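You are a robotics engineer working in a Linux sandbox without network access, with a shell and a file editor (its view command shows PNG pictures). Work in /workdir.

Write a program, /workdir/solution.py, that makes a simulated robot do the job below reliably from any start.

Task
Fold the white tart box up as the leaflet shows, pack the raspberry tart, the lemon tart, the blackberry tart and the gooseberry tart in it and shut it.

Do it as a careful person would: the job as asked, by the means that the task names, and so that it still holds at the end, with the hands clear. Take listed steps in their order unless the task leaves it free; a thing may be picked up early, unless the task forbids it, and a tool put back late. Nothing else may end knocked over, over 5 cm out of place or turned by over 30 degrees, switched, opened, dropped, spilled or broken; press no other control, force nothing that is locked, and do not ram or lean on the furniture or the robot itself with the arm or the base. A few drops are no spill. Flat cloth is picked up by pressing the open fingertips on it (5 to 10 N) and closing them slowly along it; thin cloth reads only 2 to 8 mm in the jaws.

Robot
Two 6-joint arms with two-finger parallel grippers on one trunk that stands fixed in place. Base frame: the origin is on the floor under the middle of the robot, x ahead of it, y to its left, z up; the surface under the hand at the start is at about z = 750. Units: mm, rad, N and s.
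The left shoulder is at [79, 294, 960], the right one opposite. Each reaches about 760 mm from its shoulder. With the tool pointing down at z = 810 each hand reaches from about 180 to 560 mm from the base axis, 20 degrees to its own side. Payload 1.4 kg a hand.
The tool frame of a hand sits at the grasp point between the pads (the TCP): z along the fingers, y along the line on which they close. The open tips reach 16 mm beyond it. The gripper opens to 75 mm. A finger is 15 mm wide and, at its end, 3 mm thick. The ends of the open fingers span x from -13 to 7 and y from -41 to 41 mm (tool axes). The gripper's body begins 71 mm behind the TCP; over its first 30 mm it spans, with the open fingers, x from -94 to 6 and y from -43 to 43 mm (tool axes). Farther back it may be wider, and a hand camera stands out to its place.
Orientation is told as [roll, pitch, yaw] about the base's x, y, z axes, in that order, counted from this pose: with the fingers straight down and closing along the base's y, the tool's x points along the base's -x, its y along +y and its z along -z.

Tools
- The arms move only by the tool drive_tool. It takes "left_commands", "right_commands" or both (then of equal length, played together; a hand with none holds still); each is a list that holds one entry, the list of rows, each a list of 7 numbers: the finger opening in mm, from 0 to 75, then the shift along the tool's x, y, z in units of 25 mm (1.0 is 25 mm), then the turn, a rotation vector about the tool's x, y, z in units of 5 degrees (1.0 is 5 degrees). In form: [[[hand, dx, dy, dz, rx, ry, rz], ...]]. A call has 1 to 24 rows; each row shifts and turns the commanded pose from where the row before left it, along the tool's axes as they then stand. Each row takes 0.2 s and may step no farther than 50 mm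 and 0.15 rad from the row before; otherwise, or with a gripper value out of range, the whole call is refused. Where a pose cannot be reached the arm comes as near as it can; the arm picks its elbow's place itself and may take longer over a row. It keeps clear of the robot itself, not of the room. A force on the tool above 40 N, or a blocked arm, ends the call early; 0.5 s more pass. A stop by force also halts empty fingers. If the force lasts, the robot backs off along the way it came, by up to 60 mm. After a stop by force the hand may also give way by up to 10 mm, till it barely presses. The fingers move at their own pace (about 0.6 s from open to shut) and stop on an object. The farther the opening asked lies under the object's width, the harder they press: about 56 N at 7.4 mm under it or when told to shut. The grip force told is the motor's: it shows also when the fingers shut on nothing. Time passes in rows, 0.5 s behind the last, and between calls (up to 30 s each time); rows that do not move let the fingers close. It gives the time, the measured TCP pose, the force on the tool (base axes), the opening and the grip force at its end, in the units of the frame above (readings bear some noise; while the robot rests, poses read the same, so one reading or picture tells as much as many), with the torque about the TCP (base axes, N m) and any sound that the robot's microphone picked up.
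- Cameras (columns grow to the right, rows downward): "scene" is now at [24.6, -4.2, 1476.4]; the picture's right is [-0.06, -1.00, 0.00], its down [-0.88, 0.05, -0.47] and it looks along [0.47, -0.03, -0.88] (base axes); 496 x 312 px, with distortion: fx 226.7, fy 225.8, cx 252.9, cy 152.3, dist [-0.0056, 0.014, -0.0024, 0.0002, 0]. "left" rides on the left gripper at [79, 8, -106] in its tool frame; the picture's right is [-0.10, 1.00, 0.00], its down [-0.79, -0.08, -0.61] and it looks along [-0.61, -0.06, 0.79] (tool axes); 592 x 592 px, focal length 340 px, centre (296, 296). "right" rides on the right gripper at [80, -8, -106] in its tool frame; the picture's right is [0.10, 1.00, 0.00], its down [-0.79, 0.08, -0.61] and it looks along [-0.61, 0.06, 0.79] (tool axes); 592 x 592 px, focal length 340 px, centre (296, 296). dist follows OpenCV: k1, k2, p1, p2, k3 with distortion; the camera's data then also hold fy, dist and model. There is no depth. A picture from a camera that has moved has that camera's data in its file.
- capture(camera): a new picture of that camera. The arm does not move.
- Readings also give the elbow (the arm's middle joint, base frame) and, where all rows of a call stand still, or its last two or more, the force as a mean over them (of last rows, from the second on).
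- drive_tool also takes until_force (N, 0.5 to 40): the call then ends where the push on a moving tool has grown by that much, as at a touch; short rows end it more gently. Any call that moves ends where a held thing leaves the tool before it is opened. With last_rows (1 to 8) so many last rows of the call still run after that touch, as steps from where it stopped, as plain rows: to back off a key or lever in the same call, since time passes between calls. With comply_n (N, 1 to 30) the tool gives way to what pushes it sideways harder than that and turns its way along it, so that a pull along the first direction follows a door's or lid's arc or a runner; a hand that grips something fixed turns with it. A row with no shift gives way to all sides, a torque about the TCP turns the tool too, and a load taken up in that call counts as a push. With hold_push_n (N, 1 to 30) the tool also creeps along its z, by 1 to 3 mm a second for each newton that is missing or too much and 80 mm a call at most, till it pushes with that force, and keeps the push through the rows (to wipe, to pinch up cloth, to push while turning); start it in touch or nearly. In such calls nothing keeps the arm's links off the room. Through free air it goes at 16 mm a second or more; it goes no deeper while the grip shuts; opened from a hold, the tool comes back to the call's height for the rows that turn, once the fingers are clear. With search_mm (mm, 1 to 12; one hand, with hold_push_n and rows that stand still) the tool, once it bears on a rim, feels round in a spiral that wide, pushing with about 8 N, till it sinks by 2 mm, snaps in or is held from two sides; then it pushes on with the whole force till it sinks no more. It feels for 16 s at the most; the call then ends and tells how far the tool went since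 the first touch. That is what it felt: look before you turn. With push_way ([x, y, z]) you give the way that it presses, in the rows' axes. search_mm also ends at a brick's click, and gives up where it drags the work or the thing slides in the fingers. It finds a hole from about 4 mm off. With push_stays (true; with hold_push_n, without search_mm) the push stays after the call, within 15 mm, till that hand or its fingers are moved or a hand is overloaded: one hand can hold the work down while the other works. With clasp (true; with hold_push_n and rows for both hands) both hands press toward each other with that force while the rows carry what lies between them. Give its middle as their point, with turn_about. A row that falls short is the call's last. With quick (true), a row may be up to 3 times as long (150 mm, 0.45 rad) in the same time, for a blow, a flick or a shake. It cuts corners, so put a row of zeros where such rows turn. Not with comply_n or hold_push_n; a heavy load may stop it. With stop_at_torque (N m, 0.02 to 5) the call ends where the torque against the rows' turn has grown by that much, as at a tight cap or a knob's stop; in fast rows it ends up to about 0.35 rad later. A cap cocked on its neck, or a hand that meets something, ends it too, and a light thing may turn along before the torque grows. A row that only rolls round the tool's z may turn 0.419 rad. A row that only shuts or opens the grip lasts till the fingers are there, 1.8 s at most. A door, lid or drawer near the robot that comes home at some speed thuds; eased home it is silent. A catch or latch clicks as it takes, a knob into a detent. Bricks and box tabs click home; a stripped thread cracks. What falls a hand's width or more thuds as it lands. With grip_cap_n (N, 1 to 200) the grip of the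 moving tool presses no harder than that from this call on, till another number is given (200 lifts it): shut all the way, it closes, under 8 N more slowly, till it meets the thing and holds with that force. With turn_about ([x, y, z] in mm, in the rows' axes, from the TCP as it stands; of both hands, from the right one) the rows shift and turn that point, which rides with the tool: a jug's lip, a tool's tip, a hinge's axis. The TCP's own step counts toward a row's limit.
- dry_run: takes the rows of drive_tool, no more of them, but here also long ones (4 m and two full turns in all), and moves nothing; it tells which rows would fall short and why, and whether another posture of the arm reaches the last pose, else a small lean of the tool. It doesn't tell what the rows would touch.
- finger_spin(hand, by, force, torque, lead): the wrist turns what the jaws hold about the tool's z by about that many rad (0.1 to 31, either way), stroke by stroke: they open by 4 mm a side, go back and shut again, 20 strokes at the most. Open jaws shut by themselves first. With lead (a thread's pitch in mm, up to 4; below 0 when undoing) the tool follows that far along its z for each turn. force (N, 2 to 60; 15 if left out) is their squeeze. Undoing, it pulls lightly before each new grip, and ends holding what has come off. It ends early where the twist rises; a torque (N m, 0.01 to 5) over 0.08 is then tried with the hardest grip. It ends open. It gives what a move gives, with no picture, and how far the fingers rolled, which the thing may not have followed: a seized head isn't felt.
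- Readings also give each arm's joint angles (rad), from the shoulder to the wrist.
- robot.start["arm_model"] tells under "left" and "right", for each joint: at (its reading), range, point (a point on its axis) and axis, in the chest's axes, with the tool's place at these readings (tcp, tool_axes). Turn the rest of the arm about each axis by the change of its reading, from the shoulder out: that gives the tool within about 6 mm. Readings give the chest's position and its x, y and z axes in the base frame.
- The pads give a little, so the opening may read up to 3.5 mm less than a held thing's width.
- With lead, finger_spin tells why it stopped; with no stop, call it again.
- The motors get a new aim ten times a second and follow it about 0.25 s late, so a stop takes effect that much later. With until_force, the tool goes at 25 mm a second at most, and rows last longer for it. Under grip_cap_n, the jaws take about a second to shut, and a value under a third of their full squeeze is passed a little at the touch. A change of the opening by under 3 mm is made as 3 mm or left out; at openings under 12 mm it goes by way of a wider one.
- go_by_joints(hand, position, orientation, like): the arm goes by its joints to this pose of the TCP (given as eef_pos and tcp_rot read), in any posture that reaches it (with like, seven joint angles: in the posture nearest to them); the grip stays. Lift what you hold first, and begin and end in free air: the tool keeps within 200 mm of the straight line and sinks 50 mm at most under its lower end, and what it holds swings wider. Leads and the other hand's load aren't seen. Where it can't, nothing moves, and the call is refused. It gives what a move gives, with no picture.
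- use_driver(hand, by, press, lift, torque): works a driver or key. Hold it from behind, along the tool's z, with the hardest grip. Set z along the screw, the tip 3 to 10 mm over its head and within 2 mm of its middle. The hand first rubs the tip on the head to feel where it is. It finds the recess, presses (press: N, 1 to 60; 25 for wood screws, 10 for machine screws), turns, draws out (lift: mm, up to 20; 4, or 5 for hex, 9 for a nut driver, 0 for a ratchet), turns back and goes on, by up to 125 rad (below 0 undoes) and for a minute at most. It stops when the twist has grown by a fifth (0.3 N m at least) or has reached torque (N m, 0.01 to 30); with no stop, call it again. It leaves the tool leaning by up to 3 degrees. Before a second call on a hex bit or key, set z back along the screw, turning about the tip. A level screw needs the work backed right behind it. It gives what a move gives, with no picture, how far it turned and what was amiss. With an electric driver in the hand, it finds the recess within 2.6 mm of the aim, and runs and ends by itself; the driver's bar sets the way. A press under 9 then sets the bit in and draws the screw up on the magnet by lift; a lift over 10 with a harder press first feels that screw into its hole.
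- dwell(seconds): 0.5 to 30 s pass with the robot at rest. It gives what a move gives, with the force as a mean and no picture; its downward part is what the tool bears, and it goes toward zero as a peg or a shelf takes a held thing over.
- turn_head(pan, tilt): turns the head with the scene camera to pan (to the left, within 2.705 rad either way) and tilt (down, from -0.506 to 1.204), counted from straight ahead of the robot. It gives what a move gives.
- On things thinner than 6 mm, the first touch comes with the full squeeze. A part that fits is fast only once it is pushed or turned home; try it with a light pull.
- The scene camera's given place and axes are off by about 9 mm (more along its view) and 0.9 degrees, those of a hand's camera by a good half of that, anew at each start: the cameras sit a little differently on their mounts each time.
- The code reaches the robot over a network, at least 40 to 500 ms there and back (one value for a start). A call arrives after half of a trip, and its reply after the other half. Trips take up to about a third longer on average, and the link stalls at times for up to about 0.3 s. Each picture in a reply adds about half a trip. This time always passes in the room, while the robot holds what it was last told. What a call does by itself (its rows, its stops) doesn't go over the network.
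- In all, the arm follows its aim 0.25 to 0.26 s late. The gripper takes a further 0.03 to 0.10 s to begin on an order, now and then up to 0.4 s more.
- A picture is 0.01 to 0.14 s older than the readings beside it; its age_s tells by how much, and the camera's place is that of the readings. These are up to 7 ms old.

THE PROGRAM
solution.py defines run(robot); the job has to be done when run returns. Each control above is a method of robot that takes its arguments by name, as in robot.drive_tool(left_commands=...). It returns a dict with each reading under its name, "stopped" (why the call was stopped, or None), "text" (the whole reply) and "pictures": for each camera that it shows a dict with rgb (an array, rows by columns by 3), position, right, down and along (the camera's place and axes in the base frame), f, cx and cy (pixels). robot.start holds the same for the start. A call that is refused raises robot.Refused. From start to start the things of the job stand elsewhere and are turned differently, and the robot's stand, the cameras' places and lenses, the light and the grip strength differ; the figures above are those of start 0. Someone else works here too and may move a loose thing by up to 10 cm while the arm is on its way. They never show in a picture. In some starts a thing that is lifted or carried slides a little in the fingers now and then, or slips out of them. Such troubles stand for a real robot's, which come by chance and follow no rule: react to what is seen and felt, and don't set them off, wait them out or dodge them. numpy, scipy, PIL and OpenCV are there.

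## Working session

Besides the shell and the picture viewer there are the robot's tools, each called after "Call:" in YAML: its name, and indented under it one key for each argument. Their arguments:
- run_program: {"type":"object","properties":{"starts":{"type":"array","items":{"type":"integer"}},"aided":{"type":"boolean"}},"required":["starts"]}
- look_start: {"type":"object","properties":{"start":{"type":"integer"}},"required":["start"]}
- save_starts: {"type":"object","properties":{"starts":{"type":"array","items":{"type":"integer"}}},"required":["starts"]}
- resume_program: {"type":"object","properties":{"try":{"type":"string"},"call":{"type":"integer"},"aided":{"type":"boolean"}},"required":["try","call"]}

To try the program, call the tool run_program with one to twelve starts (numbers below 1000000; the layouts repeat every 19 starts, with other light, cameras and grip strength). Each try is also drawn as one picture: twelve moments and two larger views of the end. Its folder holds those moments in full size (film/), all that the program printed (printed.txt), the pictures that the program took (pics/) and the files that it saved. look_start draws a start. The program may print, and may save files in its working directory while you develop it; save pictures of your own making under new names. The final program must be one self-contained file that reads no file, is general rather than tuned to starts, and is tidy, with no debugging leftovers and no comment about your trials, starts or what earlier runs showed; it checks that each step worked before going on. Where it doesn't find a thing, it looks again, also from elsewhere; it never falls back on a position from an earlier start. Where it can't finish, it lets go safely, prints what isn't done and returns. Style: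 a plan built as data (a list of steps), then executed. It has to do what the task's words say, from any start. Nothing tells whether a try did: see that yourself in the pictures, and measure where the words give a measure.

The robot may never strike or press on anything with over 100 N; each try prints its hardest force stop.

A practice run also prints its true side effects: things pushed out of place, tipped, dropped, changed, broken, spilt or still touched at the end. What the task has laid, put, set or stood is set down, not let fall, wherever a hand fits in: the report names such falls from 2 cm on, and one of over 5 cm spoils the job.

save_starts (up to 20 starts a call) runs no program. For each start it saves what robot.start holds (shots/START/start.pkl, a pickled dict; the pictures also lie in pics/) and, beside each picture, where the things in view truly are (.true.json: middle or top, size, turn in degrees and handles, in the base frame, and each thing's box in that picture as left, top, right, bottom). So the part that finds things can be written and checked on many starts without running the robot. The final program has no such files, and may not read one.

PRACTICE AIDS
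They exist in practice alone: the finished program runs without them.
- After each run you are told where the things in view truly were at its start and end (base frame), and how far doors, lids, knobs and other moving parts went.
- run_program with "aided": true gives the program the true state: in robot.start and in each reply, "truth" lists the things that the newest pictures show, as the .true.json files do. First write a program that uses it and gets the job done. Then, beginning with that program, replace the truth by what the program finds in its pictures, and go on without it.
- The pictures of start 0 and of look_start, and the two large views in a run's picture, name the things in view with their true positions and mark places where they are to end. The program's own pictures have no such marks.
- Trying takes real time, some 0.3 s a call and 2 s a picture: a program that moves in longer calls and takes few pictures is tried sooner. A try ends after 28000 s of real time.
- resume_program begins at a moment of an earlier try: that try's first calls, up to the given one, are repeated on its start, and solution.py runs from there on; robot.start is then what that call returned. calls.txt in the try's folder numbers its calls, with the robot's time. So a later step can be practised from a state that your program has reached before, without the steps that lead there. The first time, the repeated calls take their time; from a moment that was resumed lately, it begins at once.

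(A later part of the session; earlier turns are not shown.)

```bash
cd /workdir; for f in runs/1[01]*_start*/log.txt runs/128*/log.txt; do awk -v f=$f '/^= #.*hand/{last=$0} /l g\[0,102,49\]/{split(f,a,"/"); match(last,/err\[[^]]*\]/); e=substr(last,RSTART,RLENGTH); s=$0; gsub(/(FBe|FFe|NBe|NFe|FS|NS|w|G)[0-9.]+ ?/,"",s); print a[2], e, s}' $f; done | cut -c1-170; grep -n '"inner wall"\|"wall top"\|"front wall"' fin/2_card.py
```

```text
100_start0 err[-7,-7,-1]  #213 l g[0,102,49] e[6,-4,5] F[3,-3,6] B[403,-150,-1] FW44 IW10 WT105
101_start0 err[-8,-9,-1]  #213 l g[0,102,49] e[5,-4,5] F[4,-3,6] B[404,-150,-1] FW43 IW10 WT105
102_start14 err[4,-7,-1]  #234 l g[0,102,49] e[5,-3,3] F[3,-2,7] B[378,-203,-9] FW48 IW10 WT102
111_start0 err[-7,-4,-1]  #214 l g[0,102,49] e[2,4,-2] F[3,0,4] B[390,-179,-9] FW28 IW10 WT111
111_start5 err[-18,-8,-1]  #218 l g[0,102,49] e[5,-6,4] F[4,-2,8] B[400,-175,-9] FW50 IW10 WT102
114_start18 err[6,-4,-1]  #280 l g[0,102,49] e[4,-8,6] F[4,-4,7] B[373,-184,-9] FW52 IW11 WT100
114_start4 err[-13,3,0]  #238 l g[0,102,49] e[2,-9,8] F[1,-4,8] B[395,-118,11] FW64 IW10 WT93
114_start6 err[-2,2,1]  #233 l g[0,102,49] e[2,-8,7] F[1,-4,8] B[370,-186,5] FW50 IW10 WT102
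114_start8 err[1,-2,1]  #252 l g[0,102,49] e[1,3,-3] F[4,-1,4] B[384,-180,-10] FW26 IW9 WT112
115_start10 err[9,5,2]  #244 l g[0,102,49] e[6,2,0] F[2,0,5] B[371,-189,-11] FW33 IW9 WT109
115_start15 err[5,-9,-1]  #271 l g[0,102,49] e[3,-5,5] F[3,-1,8] B[377,-201,-17] FW56 IW12 WT94
115_start16 err[-2,0,0]  #276 l g[0,102,49] e[2,-4,3] F[2,-3,7] B[381,-183,6] FW54 IW9 WT100
115_start17 err[4,12,3]  #216 l g[0,102,49] e[3,-1,2] F[2,-1,6] B[427,-187,12] FW42 IW7 WT104
115_start3 err[-2,-6,-1]  #225 l g[0,102,49] e[1,5,-4] F[3,-1,4] B[387,-177,-8] FW24 IW9 WT110
116_start15 err[6,-10,-1]  #251 l g[0,102,49] e[2,0,1] F[2,0,5] B[392,-197,-9] FW42 IW8 WT105
116_start20 err[15,9,2]  #281 l g[0,102,49] e[2,3,-3] F[2,-1,5] B[367,-217,4] FW28 IW9 WT113
116_start21 err[14,-5,1]  #235 l g[0,102,49] e[1,-9,8] F[2,-4,8] B[367,-180,-9] FW54 IW10 WT100
116_start30 err[-1,0,1]  #228 l g[0,102,49] e[2,1,-1] F[3,0,5] B[339,-178,-2] FW29 IW10 WT112
116_start31 err[1,5,3]  #231 l g[0,102,49] e[1,5,-3] F[3,0,5] B[378,-183,-12] FW32 IW9 WT109
116_start32 err[-11,0,0]  #270 l g[0,102,49] e[5,-8,7] F[2,-2,9] B[390,-188,-10] FW54 IW10 WT100
118_start44 err[1,-5,1]  #232 l g[0,102,49] e[5,-7,7] F[2,-4,8] B[341,-230,-3] FW48 IW10 WT102
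118_start45 err[9,-2,1]  #248 l g[0,102,49] e[4,-4,4] F[4,-3,6] B[392,-181,-9] FW42 IW10 WT103
118_start46 err[-4,-5,2]  #249 l g[0,102,49] e[3,2,0] F[4,-1,4] B[386,-175,-10] FW32 IW10 WT110
118_start48 err[8,5,2]  #260 l g[0,102,49] e[4,1,1] F[4,0,6] B[374,-192,-11] FW32 IW9 WT110
118_start50 err[1,9,1]  #252 l g[0,102,49] e[1,4,-1] F[3,1,6] B[383,-190,-11] FW38 IW8 WT107
118_start52 err[8,-3,1]  #231 l g[0,102,49] e[4,4,-4] F[3,-2,4] B[332,-226,-10] FW28 IW9 WT111
118_start55 err[7,7,1]  #220 l g[0,102,49] e[4,-7,6] F[4,-3,7] B[405,-181,-3] FW48 IW10 WT102
118_start56 err[6,0,1]  #264 l g[0,102,49] e[3,-10,8] F[2,-4,8] B[377,-183,-10] FW64 IW11 WT92
128_start57 err[-5,-5,0]  #234 l g[0,102,49] e[3,4,-3] F[1,0,5] B[372,-180,-9] FW28 IW8 WT111
128_start58 err[17,10,4]  #306 l g[0,102,49] e[3,2,0] F[3,0,7] B[330,-215,-5] FW38 IW8 WT108
128_start60 err[-2,-6,0]  #238 l g[0,102,49] e[-1,8,-4] F[2,5,10] B[384,-177,-8] FW59 WT24
128_start60 err[-2,-6,0]  #340 l g[0,102,49] e[-4,3,-8] F[5,-4,2] B[382,-199,-9] IW89 WT32
128_start61 err[-10,2,1]  #278 l g[0,102,49] e[2,2,0] F[2,0,7] B[394,-178,-10] FW33 IW9 WT109
128_start62 err[-15,-8,0]  #266 l g[0,102,49] e[-9,13,-10] F[1,0,2] B[402,-170,-9] FW53 WT22
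128_start63 err[0,-2,0]  #218 l g[0,102,49] e[2,-7,5] F[1,-3,8] B[350,-212,6] FW46 IW10 WT104
128_start66 err[17,14,3]  #235 l g[0,102,49] e[2,1,2] F[3,1,7] B[366,-200,-12] FW42 IW8 WT106
128_start68 err[-5,-2,-1]  #230 l g[0,102,49] e[4,-7,6] F[2,-3,6] B[344,-184,-1] FW46 IW11 WT103
128_start70 err[-15,-1,0]  #330 l g[0,102,49] e[1,-9,7] F[3,-2,9] B[393,-180,-10] FW59 IW10 WT98
128_start71 err[8,-6,0]  #263 l g[0,102,49] e[3,-5,5] F[2,-2,7] B[330,-221,-9] FW49 IW9 WT102
128_start73 err[-1,2,1]  #235 l g[0,102,49] e[-1,4,-2] F[2,0,5] B[383,-182,5] FW37 IW8 WT107
50:        "front wall": Panel("base", (0, 91.6), (0, 1), oblong(-86.5, 86.5, 91.6, 140.5)),
51:        "wall top": Panel("front wall", (0, 140.5), (0, 1), oblong(-84, 84, 140.5, 147.3)),
52:        "inner wall": Panel("wall top", (0, 147.3), (0, 1), inner_wall, *tabs),
109:                if (eye - shift) @ rotation[:, 2] < 0 and rotation[2, 2] > -0.5 and name != "inner wall"]
```

```bash
cd /workdir; cat fin/6_rig.py
```

```text
# ---------------------------------------------------------------- moving and looking

# One way to do something: the hand, what speaks against it, its poses in the box frame, and the details.
Option = namedtuple("Option", "hand cost poses detail", defaults=[None])
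BULK = np.array([(79, 0, -112, 21), (-78, -28, -80, 17), (-78, 28, -80, 17), (-10, -28, -80, 17), (-10, 28, -80, 17),
                 (-44, 0, -112, 31), (-44, 0, -166, 42), (-3, -10, -54, 10), (-3, 10, -54, 10), (-84, -10, -60, 11),
                 (-84, 10, -60, 11), (1, -3, 12, 5), (1, 3, 12, 5)], float)
PARKED = {hand: Pose((230, y, 180), attitude(0), 75) for hand, y in zip(HANDS, (400, -400))}
WAYS_OUT = (0, 40), (40, 0), (0, 90), (50, 50), (90, 0), (90, 60), (140, 0), (140, 80)
AT_EASE, SAFE_GAP, BODY_MARGIN = 20.0, 35.0, 34.0


def fill(start, path, speed, spin):
    """The path with so many more poses that no row is longer than speed (mm) or spin (degrees)."""
    poses = []
    for pose in path:
        push = np.linalg.norm(pose.push - start.push)
        length = max((np.linalg.norm(pose.tip - start.tip) + push) / speed, push / 4,
                     np.degrees(np.linalg.norm(rotvec(start.rotation.T @ pose.rotation))) / spin)
        count = max(1, int(np.ceil(length - 1e-3)))
        poses += [start.toward(pose, (i + 1) / count) for i in range(count)]
        start = pose
    return poses


def joint_path(postures):
    def count(a, b):
        return int(np.abs((b - a) * [1, 1, 1, 0.55, 0.55, 0.5]).max() / 0.06) + 2

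    return np.concatenate([np.linspace(a, b, count(a, b))[1:] for a, b in zip(postures, postures[1:])])


class Rig:
    """Moves the hands in the box frame, and keeps track of the box."""

    def __init__(self, robot):
        self.robot, self.reply = robot, robot.start
        self.arms = {hand: Arm(robot.start, hand) for hand in HANDS}
        self.box, self.shape, self.other_shapes, self.room = Frame(400, -100, 0), Shape({}), [], None
        self.eye, self.last_views, self.tints, self.clicks = None, {}, {}, 0
        self.sheet, self.tarts, self.packed, self.locked, self.attempt = None, {}, {}, {}, 0

    def all_tarts(self):
        """Where the tarts were last seen, in the base frame; the packed ones go with the box."""
        return self.tarts | {name: self.box.world(middle) for name, middle in self.packed.items()}

    def for_arm(self, hand, pose):
        """A pose of the box frame as the arm's model has to take it."""
        return pose.seen_from(WORLD, self.box).but(shift=-self.arms[hand].offset)

    def in_box(self, hand, pose):
        return pose.but(shift=self.arms[hand].offset).seen_from(self.box, WORLD)

    def goal(self, hand):
        return self.in_box(hand, self.arms[hand].goal)

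    def width(self, hand):
        return self.reply[hand + "_width"]

    def joints(self, hand):
        """The joints' angles, less what the hand's push has bent them by."""
        arm = self.arms[hand]
        q = arm.joints(self.reply)
        return q - arm.chain.effort(q, arm.goal.push) * Chain.HIDDEN_GIVE

    def where(self, hand):
        """The pose that the hand has got to."""
        return self.in_box(hand, self.arms[hand].pose_at(self.joints(hand), self.width(hand)))

    def miss(self, hand):
        """From the finger tips' goal to where they are."""
        return self.where(hand).tip - self.goal(hand).tip

    def lag(self, hand):
        return np.linalg.norm(self.miss(hand))

    def call(self, control, **arguments):
        try:
            self.reply = {**self.reply, **getattr(self.robot, control)(**arguments)}
        except self.robot.Refused as refusal:
            raise Trouble(f"{control} was refused: {refusal}") from refusal
        self.clicks += sum(line.count("click") for line in self.reply["text"].split("\n") if line.startswith("heard"))

    def pause(self, seconds):
        self.call("dwell", seconds=seconds)

    def go(self, hand, *path, speed=35.0, spin=6.5, rest=0, cap=None):
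        """Takes a hand through poses; it rests for so many rows at the end. cap limits the grip from now on."""
        arm = self.arms[hand]
        poses = fill(arm.goal, [self.for_arm(hand, pose) for pose in path], speed, spin)
        rows = arm.rows_for(poses + poses[-1:] * rest)
        while rows:
            extra, arm.cap = ({}, arm.cap) if cap in (None, arm.cap) else ({"grip_cap_n": cap}, cap)
            before = self.reply
            self.call("drive_tool", **{hand + "_commands": [[row for row, _ in rows[:24]]]}, **extra)
            stop = self.reply["stopped"]
            short = re.search(rf"{hand} hand out of reach(?:.*short by ([\d.]+) mm and ([\d.]+) rad)?", self.reply["text"])
            done = int(re.search(r"row (\d+)", stop)[1]) if stop and "row" in stop else min(len(rows), 24)
            (arm.q, arm.lead, arm.sent, arm.goal), rows = rows[done - 1][1], rows[done:]
            if stop:
                self.restore(OTHER[hand], before)
            if stop or short:
                with suppress(Trouble):
                    self.call("go_by_joints", hand=hand, position=list(self.reply[hand + "_eef_pos"]),
                              orientation=list(self.reply[hand + "_tcp_rot"]), like=list(self.reply[hand + "_joint angles"]))
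                arm.take_over(self.reply, arm.goal.width)
                if stop and (arm.holding or "left the tool" not in stop):
                    raise Trouble(stop)
                if short and not (short[1] and float(short[1]) < 4 and float(short[2]) < 0.1):
                    raise Trouble(f"the {hand} arm is in the robot's own way")
                rows = arm.rows_for([state[-1] for _, state in rows] or poses[-1:] * bool(stop))
            if arm.holding and self.width(hand) < 0.8:
                raise Trouble(f"the {hand} hand has lost its hold")

    def restore(self, hand, before):
        """A stop leaves the resting hand slack as well; if it was pressing, it presses again."""
        arm, goal = self.arms[hand], self.goal(hand)
        arm.take_over(before, goal.width)
        if goal.push.any():
            self.go(hand, goal)

    def settle(self, hand, axes=(1, 1, 0), within=1.5):
        """Shifts the command until the tips rest at their goal despite the joints' friction."""
        arm = self.arms[hand]
        for _ in range(2):
            miss = self.miss(hand) * axes
            if np.linalg.norm(miss) > within:
                arm.trim = np.clip(arm.trim - 0.7 * self.box.rotation @ miss, -12, 12)
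                self.go(hand, self.goal(hand))

    def gap(self, balls):
        """How far balls of the base frame are from the things and from the card, in any shape that it may have."""
        local = np.concatenate([self.box.local(balls[..., :3]), balls[..., 3:]], -1)
        gaps = np.min([shape.gap(local) for shape in (self.shape, *self.other_shapes)], 0)
        return np.minimum(gaps, self.room.gap(balls)) if self.room else gaps

    def clearance(self, hand, postures, width):
        """The share of a safe distance that the arm keeps on a way; that distance grows from what its ends have."""
        postures = np.r_[[self.arms[hand].q], postures]
        other, balls = self.arms[OTHER[hand]], self.arms[hand].balls(postures, width)
        own = np.minimum(gap_between(balls, other.balls(other.q, other.goal.width)), body_gap(balls[:, :-7]))
        gaps, growth = np.minimum(self.gap(balls), 3.2 * (own - 21)), 6 * np.arange(len(postures))
        safe = np.minimum(np.minimum(gaps[0] + growth, gaps[-1] + growth[::-1]), SAFE_GAP)
        return 1 - ((safe - gaps) / (np.maximum(safe, 0) + 10)).max()

    def detour(self, hand, way, width):
        """Bends a way that passes close to something, by trial, till it keeps clearer; gives it and its clearance."""
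        arm, chance, widest = self.arms[hand], np.random.default_rng(0), self.clearance(hand, way, width)
        knots = np.r_[[arm.q], way][np.linspace(0, len(way), 5).round().astype(int)]
        for _ in range(250):
            tried = knots + np.outer((0, *chance.random(3), 0), chance.normal(0, 0.15, 6))
            if widest < 0.7 and (arm.chain.room(tried) >= np.minimum(arm.chain.room(knots), 0.15)).all():
                if (share := self.clearance(hand, joint_path(tried), width)) > widest + 0.01:
                    knots, way, widest = tried, joint_path(tried), share
        return way, widest

    def travel(self, hand, pose, least=0.15):
        """Takes a hand through free air, by the shortest of several ways that keeps clear of everything."""
        arm = self.arms[hand]
        last = arm.solve(self.for_arm(hand, pose))
        if last is None:
            raise Trouble(f"the {hand} hand cannot reach far enough")
        if np.abs(last - arm.q).max() > 0.5:
            arm.offset, arm.trim = np.zeros(3), np.zeros(3)

        def exits(end, q):
            raised = [arm.solve(end.back(back).but(shift=EZ * up), q) for back, up in WAYS_OUT]
            return [[q]] + [[q, high] for high in raised if high is not None and arm.chain.room(high) > 0.03]

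        ways = []
        for out, home in product(exits(arm.goal, arm.q), exits(self.for_arm(hand, pose), last)):
            middles = (out[-1] + home[-1]) / 2 - np.outer((0.2, 0.45, 0.7), (0, 0.8, 0.3, -1.1, 0, 0))
            ways += [joint_path(out + middle + home[::-1])
                     for middle in [[]] + [[q] for q in middles if arm.chain.room(q) > 0.04]]
        best, widest, width = None, -np.inf, max(arm.goal.width, pose.width)
        for way in sorted(ways, key=len):
            share = self.clearance(hand, way, width)
            best, widest = (way, share) if share > widest + 0.02 else (best, widest)
            if widest > 0.85:
                break
        if widest < 0.6:
            best, widest = self.detour(hand, best, width)
        self.note_gap(hand, widest)
        if widest < least:
            raise Trouble(f"there is no clear way for the {hand} hand")
        path = [self.in_box(hand, arm.pose_at(q, arm.goal.width if i < 2 else pose.width)) for i, q in enumerate(best)]
        self.go(hand, *path[:-1], pose, speed=42, spin=8)

    def note_gap(self, hand, gap):
        pass

    def is_parked(self, hand):
        return np.linalg.norm(self.arms[hand].goal.tip - PARKED[hand].tip) < 15

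    def park(self, *hands):
        for hand in hands:
            if not self.is_parked(hand):
                self.travel(hand, PARKED[hand].seen_from(self.box, WORLD), -np.inf)

    def comfort(self, places, options, margin=15):
        """For each place of the box and each option, the least room (mm, or half degrees) left to the arm."""
        count = max(len(option.poses) for option in options)
        paths = [(option.poses + option.poses[-1:] * count)[:count] for option in options]
        tips = np.array([[pose.tip for pose in path] for path in paths])
        rotations = np.array([[pose.rotation for pose in path] for path in paths])
        bulk = np.tile(BULK, tips.shape[:2] + (1, 1))
        bulk[..., -6:, 1] += np.multiply.outer([[pose.width for pose in path] for path in paths], [-0.5, 0.5] * 3)
        result = np.empty((len(places), len(options)))
        for hand, arm in self.arms.items():
            own = np.array([option.hand == hand for option in options])
            for i, place in enumerate(places if own.any() else []):
                rotation = place.rotation @ rotations[own]
                position = place.world(tips[own]) - rotation @ TIP
                q = arm.chain.postures(position, rotation) - arm.errors[:6]
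                true, read = placed(bulk[own], position, rotation), placed(bulk[own], *arm.chain.forward(q)[:2])
                result[i, own] = np.min([2 * np.degrees(arm.chain.room(q)), self.room.gap(true) - margin,
                                         body_gap(read) - BODY_MARGIN - 3 * self.attempt], (0, 2))
        return result

    def arm_balls(self, option, place=None):
        """The balls of an arm at each pose of an option."""
        arm, poses = self.arms[option.hand], [pose.seen_from(WORLD, place or self.box) for pose in option.poses]
        rotations = np.array([pose.rotation for pose in poses])
        q = arm.chain.postures(WORLD.world([pose.tip for pose in poses]) - rotations @ TIP, rotations)
        return arm.balls(q - arm.errors[:6], max(pose.width for pose in poses))

    def worth(self, places, options, margin=15):
        """How good the options are at each place. A new attempt weighs them a little differently."""
        whims = [min(self.attempt, 2) * np.sin(99 * self.attempt * (option.poses[0].rotation @ [1, 2, 3]).sum()) ** 2
                 for option in options]
        costs = np.array([option.cost for option in options]) + 2 * np.array(whims)
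        return np.minimum(self.comfort(places, options, margin), AT_EASE) - costs

    def view(self, camera):
        """A new picture, with its camera where the calibration has it and the arms masked."""
        self.call("capture", camera=camera)
        view = View(self.reply["pictures"][camera])
        for hand, arm in self.arms.items():
            if hand == camera:
                view.pose = arm.camera_on(*arm.true_pose(self.joints(hand)), arm.errors)
                view.hide(arm.balls(self.joints(hand), self.width(hand))[:22] + [0, 0, 0, 1.5])
                view.hide(np.r_[self.arms[hand].true_pose(self.joints(hand))[0], 0.8 * self.width(hand) * arm.holding][None])
                view.hidden[450:] = True
                self.last_views[hand] = copy(view)
        if camera == "scene" and self.eye:
            view.pose, view.spread = self.eye, np.repeat([0.004, 1.5], 3)
        for hand in set(HANDS) - {camera}:
            view.hide(self.arms[hand].cover(self.joints(hand), self.width(hand)))
        view.grade(self.room.is_wood if self.room else before_robot, self.tints.get(camera))
        return view

    def sight(self, hand, reach=25, swing=6, unsure=None):
        """Finds the box, and the unsure creases' angles, in a hand's picture; corrects the hand by it."""
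        view, arm = self.view(hand), self.arms[hand]
        fit = locate(view, self.box, self.shape, reach, swing, unsure or {})
        tip = WORLD.world(arm.pose_at(self.joints(hand), 0).tip)
        arm.offset = fit.pose[0] + fit.pose[1] @ view.pose[1].T @ (tip - view.pose[0]) - tip
        self.box, self.shape = fit.box, fit.shape.but(self.locked)

    def glance(self, hand, reach=15, swing=4):
        """A sighting from nearby, where too little may show to trust its angles; gives the shape seen, if any."""
        known = self.shape
        with suppress(Trouble):
            self.sight(hand, reach, swing)
            seen, self.shape = self.shape, known
            return seen
        return None

    def expect_box(self, hand):
        """The glance before a hand goes in. Only after two failed attempts does it go in without seeing the box."""
        seen = self.glance(hand, 25, 6)
        if not seen and self.attempt < 2:
            raise Trouble("the box is not where it should be")
        return self.shape.but({hinge: seen[hinge] for hinge in HINGES if seen})

    def vantages(self, hand, unsure):
        """Poses from which this hand's camera can measure the unsure creases, each with the doubt that it leaves."""
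        target = np.mean([self.shape.point(name, PANELS[name].hinge) for name in unsure] + [np.zeros(3)], 0)
        options, arm, rated = [], self.arms[hand], []
        distances = (310, 400, 470) if self.other_shapes else (310, 400)
        for yaw, (lean, slant), far in product(range(0, 360, 30), ((-10, 40), (5, 22), (10, 35), (30, 20)), distances):
            rotation = attitude(yaw, lean)
            tip = target - rotation @ (far * np.array([-sin(slant), 0, cos(slant)]) + CAMERA)
            options.append(Option(hand, 0, [Pose(tip, rotation, 75)]))
        for option, comfort in zip(options, self.comfort([self.box], options)[0]):
            if comfort > 8 and self.gap(self.arm_balls(option))[0] > SAFE_GAP + 8:
                view, pose = copy(self.last_views[hand]), option.poses[0].seen_from(WORLD, self.box)
                view.pose = arm.camera_on(WORLD.world(pose.tip) - pose.rotation @ TIP, pose.rotation, arm.errors)
                view.back(self.room.is_wood)
                view.dark = view.hidden
                doubts, length = Fit(view, self.box, self.shape, [30, 30, 8], dict.fromkeys(unsure, 10.0)).foresee()
                cost = doubts[2:].sum() + doubts[:2].sum() / 4 + 1500 / (length + 1)
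                rated.append(Option(hand, cost + np.linalg.norm(pose.tip - arm.goal.tip) / 400, option.poses, view))
        return [option._replace(cost=option.cost + ambiguity(option.detail, self.box, self.shape, unsure))
                for option in sorted(rated, key=lambda option: option.cost)[:12]]

    def inspect(self, unsure, reach=45, swing=12):
        """Measures the box's place and creases from a good viewpoint; tries another if that shows too little."""
        options = sorted((option for hand in HANDS for option in self.vantages(hand, unsure)),
                         key=lambda option: option.cost)
        for hand, _, (pose,), _ in options[:1] + options[3:4]:
            self.park(OTHER[hand])
            with suppress(Trouble):
                self.travel(hand, pose)
                return self.sight(hand, reach, swing, unsure)
        self.survey(unsure)

    def survey(self, unsure=None, reach=140, swing=35):
        """Finds the box and maps the table with the head's camera, with both hands out of the way."""
        self.park(*HANDS)
        view = self.view("scene")
        fit = locate(view, self.box, self.shape, reach, swing, unsure or {})
        self.box, self.room = fit.box, Room(view, fit.box, fit.shape)
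        self.shape = self.shape.but({name: fit.shape[name] for name in unsure or ()})
        if self.sheet is not None:
            self.sheet = self.room.find_sheet(view, self.sheet)
            self.sort_things()
        return view

    def sort_things(self):
        self.room.sort_things(self.sheet, [middle for name, middle in self.tarts.items() if name not in self.packed])


def before_robot(points):
    """A part of the room that is likely to be table."""
    return (np.abs(points[..., 0] - 440) < 120) & (np.abs(points[..., 1] + 180) < 280)
```

```bash
cd /workdir; for f in runs/11[1-8]*_start*/log.txt runs/128*/log.txt; do awk -v f=$f '/l g\[0,102,49\]/&&!a{a=$5" "$(NF-2)" "$NF} /l g\[0,88,16\].* G(3[0-9]|4[0-9]|5[0-9]) /&&!b{b=$4" "$5" "$7; t=$NF" "$(NF-3)} END{split(f,x,"/"); if(a) print x[2], a, "|", b,t}' $f; done | sed 's/  */ /g' ; grep -n 'l g\[0,88,16\]' runs/128_start62/log.txt | head -3; grep -n 'inner_wall =\|tabs =' -A2 fin/2_card.py
```

```text
111_start0 w0.0 NFe84 WT111 | e[3,-7,6] w20.3 F[-6,10,8] WT97 NBe88
111_start5 w0.0 NFe86 WT102 | e[5,-6,5] w19.9 F[-5,10,6] WT97 NBe87
114_start18 w0.0 NFe87 WT100 | e[3,-3,6] w20.3 F[-5,13,8] WT97 NBe88
114_start4 w0.0 NFe87 WT93 | e[5,-6,5] w21.2 F[-1,10,6] WT94 NBe88
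114_start6 w0.0 NFe87 WT102 | e[3,-7,4] w21.4 F[-1,13,6] WT94 NBe87
114_start8 w0.0 NFe83 WT112 | e[3,-8,6] w20.0 F[-6,11,6] WT98 NBe88
115_start10 w0.0 NFe84 WT109 | e[7,-10,6] w20.3 F[-4,9,5] WT97 NBe88
115_start15 w0.0 NFe86 WT94 | e[4,-7,7] w19.9 F[-7,9,7] WT97 NBe87
115_start16 w0.0 NFe86 WT100 | e[3,-5,4] w20.3 F[2,7,8] WT96 NBe88
115_start17 w0.0 NFe84 WT104 | e[2,-8,8] w19.2 F[-3,12,8] WT97 NBe88
115_start3 w0.0 NFe82 WT110 | e[2,-12,3] w21.4 F[-5,9,3] WT98 NBe87
116_start15 w0.0 NFe85 WT105 | e[3,-8,6] w20.0 F[-4,7,7] WT97 NBe87
116_start20 w0.0 NFe85 WT113 | e[2,-6,5] w20.2 F[-1,12,6] WT97 NBe88
116_start21 w0.0 NFe87 WT100 | e[-2,-4,4] w21.2 F[-6,11,9] WT96 NBe88
116_start30 w0.0 NFe86 WT112 | e[2,-7,4] w20.7 F[-2,12,8] WT97 NBe88
116_start31 w0.0 NFe83 WT109 | e[1,-7,7] w18.9 F[-4,11,8] WT98 NBe89
116_start32 w0.0 NFe87 WT100 | e[7,-9,5] w20.7 F[-5,8,4] WT92 NBe88
118_start44 w0.0 NFe86 WT102 | e[4,-5,5] w21.4 F[1,4,8] WT96 NBe88
118_start45 w0.0 NFe85 WT103 | e[4,-7,5] w20.8 F[-7,11,4] WT93 NBe88
118_start46 w0.0 NFe84 WT110 | e[4,-6,6] w20.2 F[-5,11,7] WT97 NBe88
118_start48 w0.0 NFe85 WT110 | e[5,-8,6] w20.6 F[-4,11,6] WT97 NBe87
118_start50 w0.0 NFe84 WT107 | e[4,-7,5] w19.7 F[-5,11,4] WT97 NBe87
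118_start52 w0.0 NFe84 WT111 | e[3,-6,6] w19.4 F[-5,13,6] WT97 NBe88
118_start55 w0.0 NFe86 WT102 | e[2,-5,6] w20.0 F[-3,12,7] WT96 NBe88
118_start56 w0.0 NFe87 WT92 | e[5,-2,5] w20.2 F[-5,12,7] WT94 NBe88
128_start57 w0.0 NFe83 WT111 | e[3,-9,5] w20.0 F[-5,9,7] WT97 NBe88
128_start58 w0.0 NFe85 WT108 | e[4,-7,6] w20.4 F[-2,11,5] WT97 NBe89
128_start60 w0.0 NFe85 WT24 | e[6,-5,6] w8.4 F[4,-3,7] WT60 NBe88
128_start61 w0.0 NFe84 WT109 | e[4,-9,6] w20.3 F[1,5,7] WT97 NBe87
128_start62 w0.0 NFe85 WT22 | e[5,-13,7] w19.2 F[-4,7,5] WT98 NBe87
128_start63 w0.0 NFe86 WT104 | e[2,-5,6] w19.5 F[-1,13,6] WT96 NBe88
128_start66 w0.0 NFe86 WT106 | e[5,-8,5] w20.3 F[-1,6,8] WT94 NBe88
128_start68 w0.0 NFe86 WT103 | e[3,-4,4] w21.2 F[-2,12,7] WT96 NBe88
128_start70 w0.0 NFe87 WT98 | e[7,-8,6] w20.4 F[-4,11,6] WT95 NBe88
128_start71 w0.0 NFe86 WT102 | e[1,-5,5] w19.9 F[-6,12,5] WT97 NBe88
128_start73 w0.0 NFe84 WT107 | e[3,-6,6] w19.6 F[-3,12,6] WT96 NBe88
287: #274 l g[0,88,16] e[5,-13,7] w19.2 G52 F[-4,7,5] B[402,-170,-9] FBe90 FFe90 FS90 FW90 IW59 NBe87 NFe90 NS90 WT98
288: #275 l g[0,88,16] e[5,-12,7] w19.0 G50 F[2,2,8] B[402,-170,-9] FBe90 FFe90 FS90 FW90 IW60 NBe87 NFe90 NS90 WT97
289: #276 l g[0,88,16] e[7,-6,9] w10.2 G55 F[6,-7,8] B[402,-170,-9] FBe90 FFe90 FS90 FW90 IW107 NBe87 NFe90 NS90 WT70
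46:    inner_wall = [(-84, 147.3), (84, 147.3), (81.3, 193.6), (-81.3, 193.6)]
47:    tabs = oblong(-62, -32.5, 193.6, 196.4), oblong(32.5, 62, 193.6, 196.4)
48-    panels = {
49-        "base": Panel(None, (0, 0), (0, 0), oblong(-86.5, 86.5, -91.7, 91.6)),
```

```bash
cd /workdir; cat fin/9_plan.py; sed -n '/^def locate/,/^def [a-z_]*(/p' fin/3_vision.py; grep -n 'dz\|dy' devf.py b.py
```

```text
# ---------------------------------------------------------------- the plan

# wanted: the least angles that creases must keep for the step to count; moved: the creases that it may leave anywhere;
# look: how to see what a failed attempt has left, if the usual way does not serve.
Step = namedtuple("Step", "name action arguments wanted moved look", defaults=[(), {}, (), None])
EARS = ("far front ear", "far back ear", "near back ear", "near front ear")
PLAN = [
    Step("find the blank and the tarts", find_things),
    Step("learn the arms' errors", calibrate),
    Step("stand one side up", stand_sides, (1,), moved=SIDES),
    Step("stand the other side up", stand_sides, (2,), moved=SIDES),
    Step("turn the four ears in", fold_ears, (EARS,), dict.fromkeys(EARS, 60)),
    Step("raise the front wall", tip_box, ("front wall", 78, 96, 35, (390, -275, 5)), {"front wall": 24}),
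    Step("lock the inner wall", hem, moved=("front wall", "wall top", "inner wall")),
    Step("raise the back wall", raise_back_wall, (), {"back wall": 18}),
    Step("start the near wing", bend_wing, ("near wing",), {"near wing": 48}),
    *(Step(f"bend the {name}", bend_wing, (name,), {name: 72}) for name in WINGS[::-1]),
    *(Step(f"press the {name} in", press_wing, (name,), {name: 94}) for name in WINGS),
    Step("fold the flap in", fold_flap, ("flap", FLAP_FOLD, SHUTTING_PLACE), {"flap": 55}),
    Step("set the box ready", make_ready),
    *(Step(f"pack the {name} tart", pack, (name,)) for name in FILLINGS),
    Step("see that all four are in", check_tarts),
    Step("shut the lid", shut_lid, look=see_lid),
]


def let_go(rig):
    """Opens the hands where they are and draws them back into free air."""
    for hand, arm in rig.arms.items():
        arm.holding = False
        if not rig.is_parked(hand):
            with suppress(Trouble):
                pose = rig.where(hand)
                wide = pose.but(width=min(max(pose.width + 14, 60), 75))
                rig.go(hand, pose.but(width=pose.width + 14), wide, rest=3, cap=200)
                rig.go(hand, wide.back(45), wide.back(45).but(shift=25 * EZ), speed=10)


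def recover(rig, step):
    """Lets go and looks how things stand; says whether that has become clear."""
    let_go(rig)
    names = [name for name in (*step.wanted, *step.moved) if name not in SIDES + EARS or rig.shape[name] < 77]
    unsure = {name: (-22 if name in EARS else 0, step.wanted.get(name, 74) + 28) for name in names}
    with suppress(Trouble):
        if step.look:
            step.look(rig)
        elif rig.tints:
            rig.survey(unsure)
            rig.inspect(unsure, 20, 6)
        return True
    return False


def carry_out(rig, step):
    """Tries a step until it is seen to have worked; says whether it has."""
    for attempt in range(5):
        rig.attempt = attempt
        try:
            step.action(rig, *step.arguments)
        except Trouble as trouble:
            print(f"{step.name}: {trouble}")
            if not (recover(rig, step) and step.wanted):
                continue
        if all(rig.shape[name] >= least - 2 * attempt for name, least in step.wanted.items()):
            return True
    return False


def run(robot):
    rig = Rig(robot)
    for i, step in enumerate(PLAN):
        if not carry_out(rig, step):
            let_go(rig)
            print("Not done:", "; ".join(rest.name for rest in PLAN[i:]))
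            break
    else:
        print("The box is folded, packed and shut.")
    with suppress(Trouble):
        rig.park(*HANDS)
def locate(view, box, shape, reach, swing, unsure):
    """Fits the card in a picture; unsure gives the range of angles for creases that may be anywhere."""
    if 4 < shape["back wall"] < 75:
        unsure = {"back wall": (shape["back wall"] - 15, shape["back wall"] + 12)} | unsure
    loose = {name: 2.5 for name, panel in PANELS.items() if panel.parent and (shape[name] or shape[panel.parent])}
    loose |= {"lid": 5.0} if "back wall" in unsure else {}
    loose |= dict.fromkeys(unsure, 8.0)
    skip = {kin for name in unsure for kin in family(name)}
    rough = max((align(view, box, shape, reach, swing, left_out) for left_out in [(), skip][:1 + bool(skip)]),
                key=Fit.support)

    def attempt(guess, start):
        fit = Fit(view, box, guess, [reach, reach, swing], loose)
        fit.box, fit.pose = start.box, start.pose
        return fit.refine(7, 5, 3, 2, 2)

    def merit(fit):
        return fit.support() - 3 * sum(min(abs(fit.shape[name] - shape[name]), 30) for name in unsure)

    best = attempt(shape, rough)
    for name, (low, high) in unsure.items():
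        angles = [*rough.likely(best.shape, name, np.arange(low, high + 1, 4.0))]
        angles += range(int(low), int(high) + 1, 12) if "wing" in name else []
        guesses = [best.shape.but({name: angle}) for angle in angles if abs(angle - best.shape[name]) > 3]
        fits, least = [attempt(guess, rough) for guess in guesses], best.evidence(family(name)) + 20
        best = max([best] + [fit for fit in fits if fit.evidence(family(name)) > least], key=merit)
        if best.share < 0.85 and len(family(name)) > 1:
            guesses = [best.shape.but({name: angle}) for angle in np.arange(low, high + 1, 6.0)]
            best = max([best] + [attempt(guess, align(view, box, guess, reach, swing)) for guess in guesses], key=merit)
    tones = view.tone[view.bright_part(best.box, best.shape, best.pose) & ~view.hidden & ~view.dark]
    as_expected = not unsure and reach <= 25 and best.box.distance(box) < 8
    least_share, least_length = (0.5, 60) if as_expected else (0.7, min(60 + 2 * reach, 160))
    if best.share < least_share or best.length < least_length or (tones > 0.45).sum() < 0.55 * len(tones):
        raise Trouble("the box is not where it should be")
    return best


def ambiguity(view, box, shape, unsure):
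```

```bash
cd /workdir; cat fin/7_holds.py; cat b.py | head -60
```

```text
# ---------------------------------------------------------------- holding and placing the box

GRIP_DEPTH = 27
ON_TABLE = np.array([(x, y, 0) for x, y in oblong(-90, 90, -120, 120)])
BASE = np.array([(x, y, 0) for x, y in oblong(-75, 75, -90, 70)])


class Grip:
    """A hold on a panel's faces: where along its crease, how far from it, the fingers' lean and which way round."""

    def __init__(self, name, along, depth, lean, flip):
        panel = PANELS[name]
        self.name, self.along, self.depth, self.lean, self.flip = name, along, depth, lean, flip
        self.tip = panel.hinge + panel.axis * along + panel.out * depth
        ahead, across = -panel.out * cos(lean) - panel.axis * sin(lean), EZ * flip
        self.rotation = np.c_[np.cross(across, ahead), across, ahead]

    def on(self, shape, width=0, press=0):
        return Pose(shape.point(self.name, self.tip), shape.places[self.name][0] @ self.rotation, width, -press * EZ)

    def around(self, shape, held, width):
        """Open jaws that stand as for the shape held, but with the panel as it is between them."""
        panel = PANELS[self.name]
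        middle = self.tip + panel.out * (panel.length - self.depth) / 2
        return self.on(held, width).but(shift=shape.point(self.name, middle) - held.point(self.name, middle))


def grips(name, alongs, leans, depth=GRIP_DEPTH):
    return [Grip(name, along, depth, lean, flip) for along, lean, flip in product(alongs, leans, (1, -1))]


def blend(first, last, share):
    return Shape({name: first[name] + (last[name] - first[name]) * share for name in PANELS})


def lid_laid_flat(shape):
    return shape.but(dict.fromkeys(HINGES, 0))


def grip_options(shape, candidates, stages, width, cost=0.0, hand="right"):
    """Ways to take a panel and lead it through the stages; each has the poses to come, to hold and to leave."""
    name = candidates[0].name
    paths = []
    for grip in candidates:
        around = grip.around(shape, stages[0], width)
        paths.append([around.back(55), around] + [grip.on(stage) for stage in stages] + [grip.on(stages[-1], 34).back(45)])
    balls = np.array([[pose.balls() for pose in path] for path in paths])
    coming = np.minimum(shape.gap(balls[:, :2]).min(1), shape.gap((balls[:, 0] + 2 * balls[:, 1]) / 3))
    holding = np.min([stage.gap(balls[:, 2 + i], family(name)) for i, stage in enumerate(stages)], 0)
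    return [Option(hand, cost + abs(grip.lean) % 90 / 25 + abs(grip.along) / 40 + max(0, 10 - before) + 2 * max(0, 3 - after),
                   path, (grip, stages))
            for grip, path, before, after in zip(candidates, paths, coming, holding) if before > 2 and after > -3]


def choose(rig, options, places=None):
    if not options:
        raise Trouble("there is no room for the hand")
    return options[rig.worth(places or [rig.box], options).min(0).argmax()]


def take(rig, option):
    """Takes hold of a panel, and checks that the card is in the jaws."""
    hand, grip, (hover, around, held), planned = option.hand, option.detail[0], option.poses[:3], rig.shape
    rig.travel(hand, hover)
    seen = rig.expect_box(hand)
    rig.arms[hand].offset = rig.arms[hand].offset - rig.box.rotation @ (grip.on(seen).tip - grip.on(planned).tip)
    rig.go(hand, hover, around, speed=10)
    rig.go(hand, around.but(width=20), around.but(width=20), around.toward(held, 0.3).but(width=14),
           around.toward(held, 0.6).but(width=0), held, speed=8, rest=4, cap=200)
    for squeeze in (45, 34):
        if rig.reply[hand + "_gripper_force"] < 30:
            rig.go(hand, held, rest=3, cap=squeeze)
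    if not 1.0 < rig.width(hand) < 6.0:
        raise Trouble(f"the {grip.name} is not in the jaws")
    rig.arms[hand].holding = True


def leave(rig, hand, pose, width=40):
    rig.go(hand, pose, speed=15)
    rig.arms[hand].holding = False
    rig.go(hand, pose.but(width=14), pose.but(width=width), pose.but(width=width), pose.but(width=width).back(55), speed=15)


def lead(rig, hand, grip, first, last, step, press=0):
    """Turns the panel in the jaws from one shape of the card to another."""
    count = int(abs(last[grip.name] - first[grip.name]) / step) + 2
    rig.go(hand, *(grip.on(blend(first, last, share), press=press) for share in np.linspace(0, 1, count)), speed=15)


def between(first, last, share):
    return Frame(*(first.values + (last.values - first.values) * share))


def carry(rig, hand, place):
    """Slides the box to a place by the wall that is in the jaws."""
    if place.distance(rig.box) > 1:
        held = rig.goal(hand).but(push=np.zeros(3))
        path = [held.seen_from(rig.box, between(rig.box, place, share)) for share in np.linspace(0.2, 1, 5)]
        rig.go(hand, *path, speed=12, spin=3, rest=1)
        rig.box = place


def free_space(rig, places, ground):
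    """How clear of other things the card lies at each place, and how far these points of it are on the table."""
    points = np.r_[rig.shape.edges()[0][::4], lid_laid_flat(rig.shape).edges()[0][2::4]]
    balls = np.array([np.c_[place.world(points), np.zeros(len(points))] for place in places])
    depth = rig.room.depth[rig.room.cells(np.array([place.world(ground) for place in places]))].min(1)
    return np.min([rig.room.gap(balls) - 8, body_gap(balls), depth], 0)


def best_place(rig, demands, hint, pull=0.02, ground=ON_TABLE):
    """A place for the box at which each list of options has a good one: where it is, or else near the hint."""
    if not all(demands):
        raise Trouble("there is no room for the hand")
    hint = Frame(*hint)
    places = [Frame(*(hint.values + change))
              for change in product(spread_of(120, 15), spread_of(175, 25), spread_of(40, 8))]
    space = free_space(rig, places, ground)
    losses = pull * np.array([place.distance(hint) for place in places]) + np.interp(space, (-100, 0, 12), (336, 12, 0))

    def worth(place):
        worths = [rig.worth([place], options).max() for options in demands]
        return min(worths) + 0.1 * (np.mean(worths) - min(worths))

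    def scraping(place):
        on_the_way = free_space(rig, [between(rig.box, place, share) for share in np.linspace(0, 1, 9)], ground)
        return 3 * max(0, min(on_the_way[0], on_the_way[-1], 6) - on_the_way.min())

    bound = min(AT_EASE - min(option.cost for option in options) for options in demands)
    off_table = max(0, -rig.room.depth[rig.room.cells(rig.box.world(ground))].min())
    best, top = rig.box, worth(rig.box) - pull * rig.box.distance(hint) - 3 * off_table + 5
    for i in np.argsort(losses)[:1500]:
        if bound - losses[i] <= top:
            break
        if (score := worth(places[i]) - losses[i]) > top and (score := score - scraping(places[i])) > top:
            best, top = places[i], score
    return best


def side_options(rig, sides, leans=range(-40, 41, 20)):
    """Ways to take the box by a side wall that stands."""
    depth, options = GRIP_DEPTH + 8 * bool(rig.packed), []
    for side in sides:
        if rig.shape[side] > 30:
            options += grip_options(rig.shape, grips(side, (-45, -20, 0, 20, 45), leans, depth),
                                    [rig.shape.but({side: 90})], 56, abs(rig.shape[side] - 90) / 10)
    return options


def let_side_go(rig, hand, grip):
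    """Opens the jaws on a side wall while they follow it to where it springs."""
    if rig.shape[grip.name] > 70:
        rig.shape = rig.shape.but({grip.name: 88})
        return leave(rig, hand, grip.on(rig.shape))
    rig.arms[hand].holding = False
    held, around = rig.goal(hand), grip.around(rig.shape, rig.shape.but({grip.name: 90}), 50)
    rig.go(hand, *(held.toward(around, share).but(width=width) for share, width in ((0.3, 0), (0.6, 6), (0.9, 10), (1, 14))),
           around, around, around.back(45), speed=15)


def bring(rig, place):
    """Moves the box to a place, with a new hold on the way if need be."""
    for _ in range(3):
        if place.distance(rig.box) < 20:
            return
        options = side_options(rig, SIDES)
        options += [option._replace(hand="left", cost=option.cost + 6) for option in options]
        for share in (1, 0.65, 0.35):
            goal = between(rig.box, place, share)
            option = choose(rig, options, [rig.box, goal])
            if rig.comfort([rig.box, goal], [option]).min() > 4:
                break
        rig.park(OTHER[option.hand])
        take(rig, option)
        carry(rig, option.hand, goal)
        let_side_go(rig, option.hand, option.detail[0])
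        rig.inspect({})


def arrange(rig, demands, hint, pull=0.02, ground=ON_TABLE):
    bring(rig, best_place(rig, demands, hint, pull, ground))


def take_side_to(rig, options, hint, pull=0.02):
    """Takes a side wall and slides the box by it to where the option goes well; gives that option."""
    place = best_place(rig, [options], hint, pull)
    there = rig.worth([place], options)[0]
    here = rig.worth([rig.box], [option._replace(poses=option.poses[:3]) for option in options])[0]
    if np.minimum(here, there).max() < min(there.max() - 4, 8):
        bring(rig, place)
        here = rig.worth([rig.box], [option._replace(poses=option.poses[:3]) for option in options])[0]
    option = options[np.minimum(here, there).argmax()]
    rig.park(OTHER[option.hand])
    take(rig, option)
    carry(rig, option.hand, place)
    return option


def beside(rig, options, busy, part=slice(None), place=None):
    """The options, burdened by how near they come to the other arm while that goes through the option busy."""
    theirs = rig.arm_balls(busy, place).reshape(-1, 4)
    return [option._replace(cost=option.cost + max(0, 45 - gap_between(rig.arm_balls(option, place)[part], theirs).min()))
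            for option in options]


def pin(rig, option, force):
    """Holds the card down with the finger tips."""
    hover, spot = option.poses
    if np.linalg.norm(rig.goal(option.hand).tip - spot.tip) > 12 or not rig.goal(option.hand).push.any():
        unpin(rig, option.hand)
        rig.travel(option.hand, hover)
        rig.go(option.hand, spot.but(shift=15 * EZ), speed=15)
        rig.go(option.hand, spot, spot.but(push=-force * EZ), speed=6, rest=1)


def unpin(rig, hand, lift=45):
    if rig.goal(hand).push.any():
        pose = rig.goal(hand).but(push=np.zeros(3))
        rig.go(hand, pose, pose.but(shift=lift * EZ), speed=12)
"""b.py [final] [upto=N] [RUN STEP]: builds solution.py from fin/ (+ dev hooks, + checkpoint)"""
import sys,glob,base64
A=sys.argv[1:]; s='\n\n'.join(open(f).read() for f in sorted(glob.glob('fin/[0-9]*.py')))
if 'final' not in A:
    s+='\n\n'+open('devf.py').read()
    for a in [a for a in A if '=' in a]: s+="\n"+a.upper()+"\n"; A.remove(a)
    if A:
        f=sorted(glob.glob('runs/'+A[0].replace('/','_start')+('' if '/' in A[0] else '*')+f'/ck_{int(A[1]):02d}_*.pkl'))[-1]; print(f)
        s+=f"\nRESUME={base64.b64encode(open(f,'rb').read())!r}\n"
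open('solution.py','w').write(s); compile(s,'s','exec')
```

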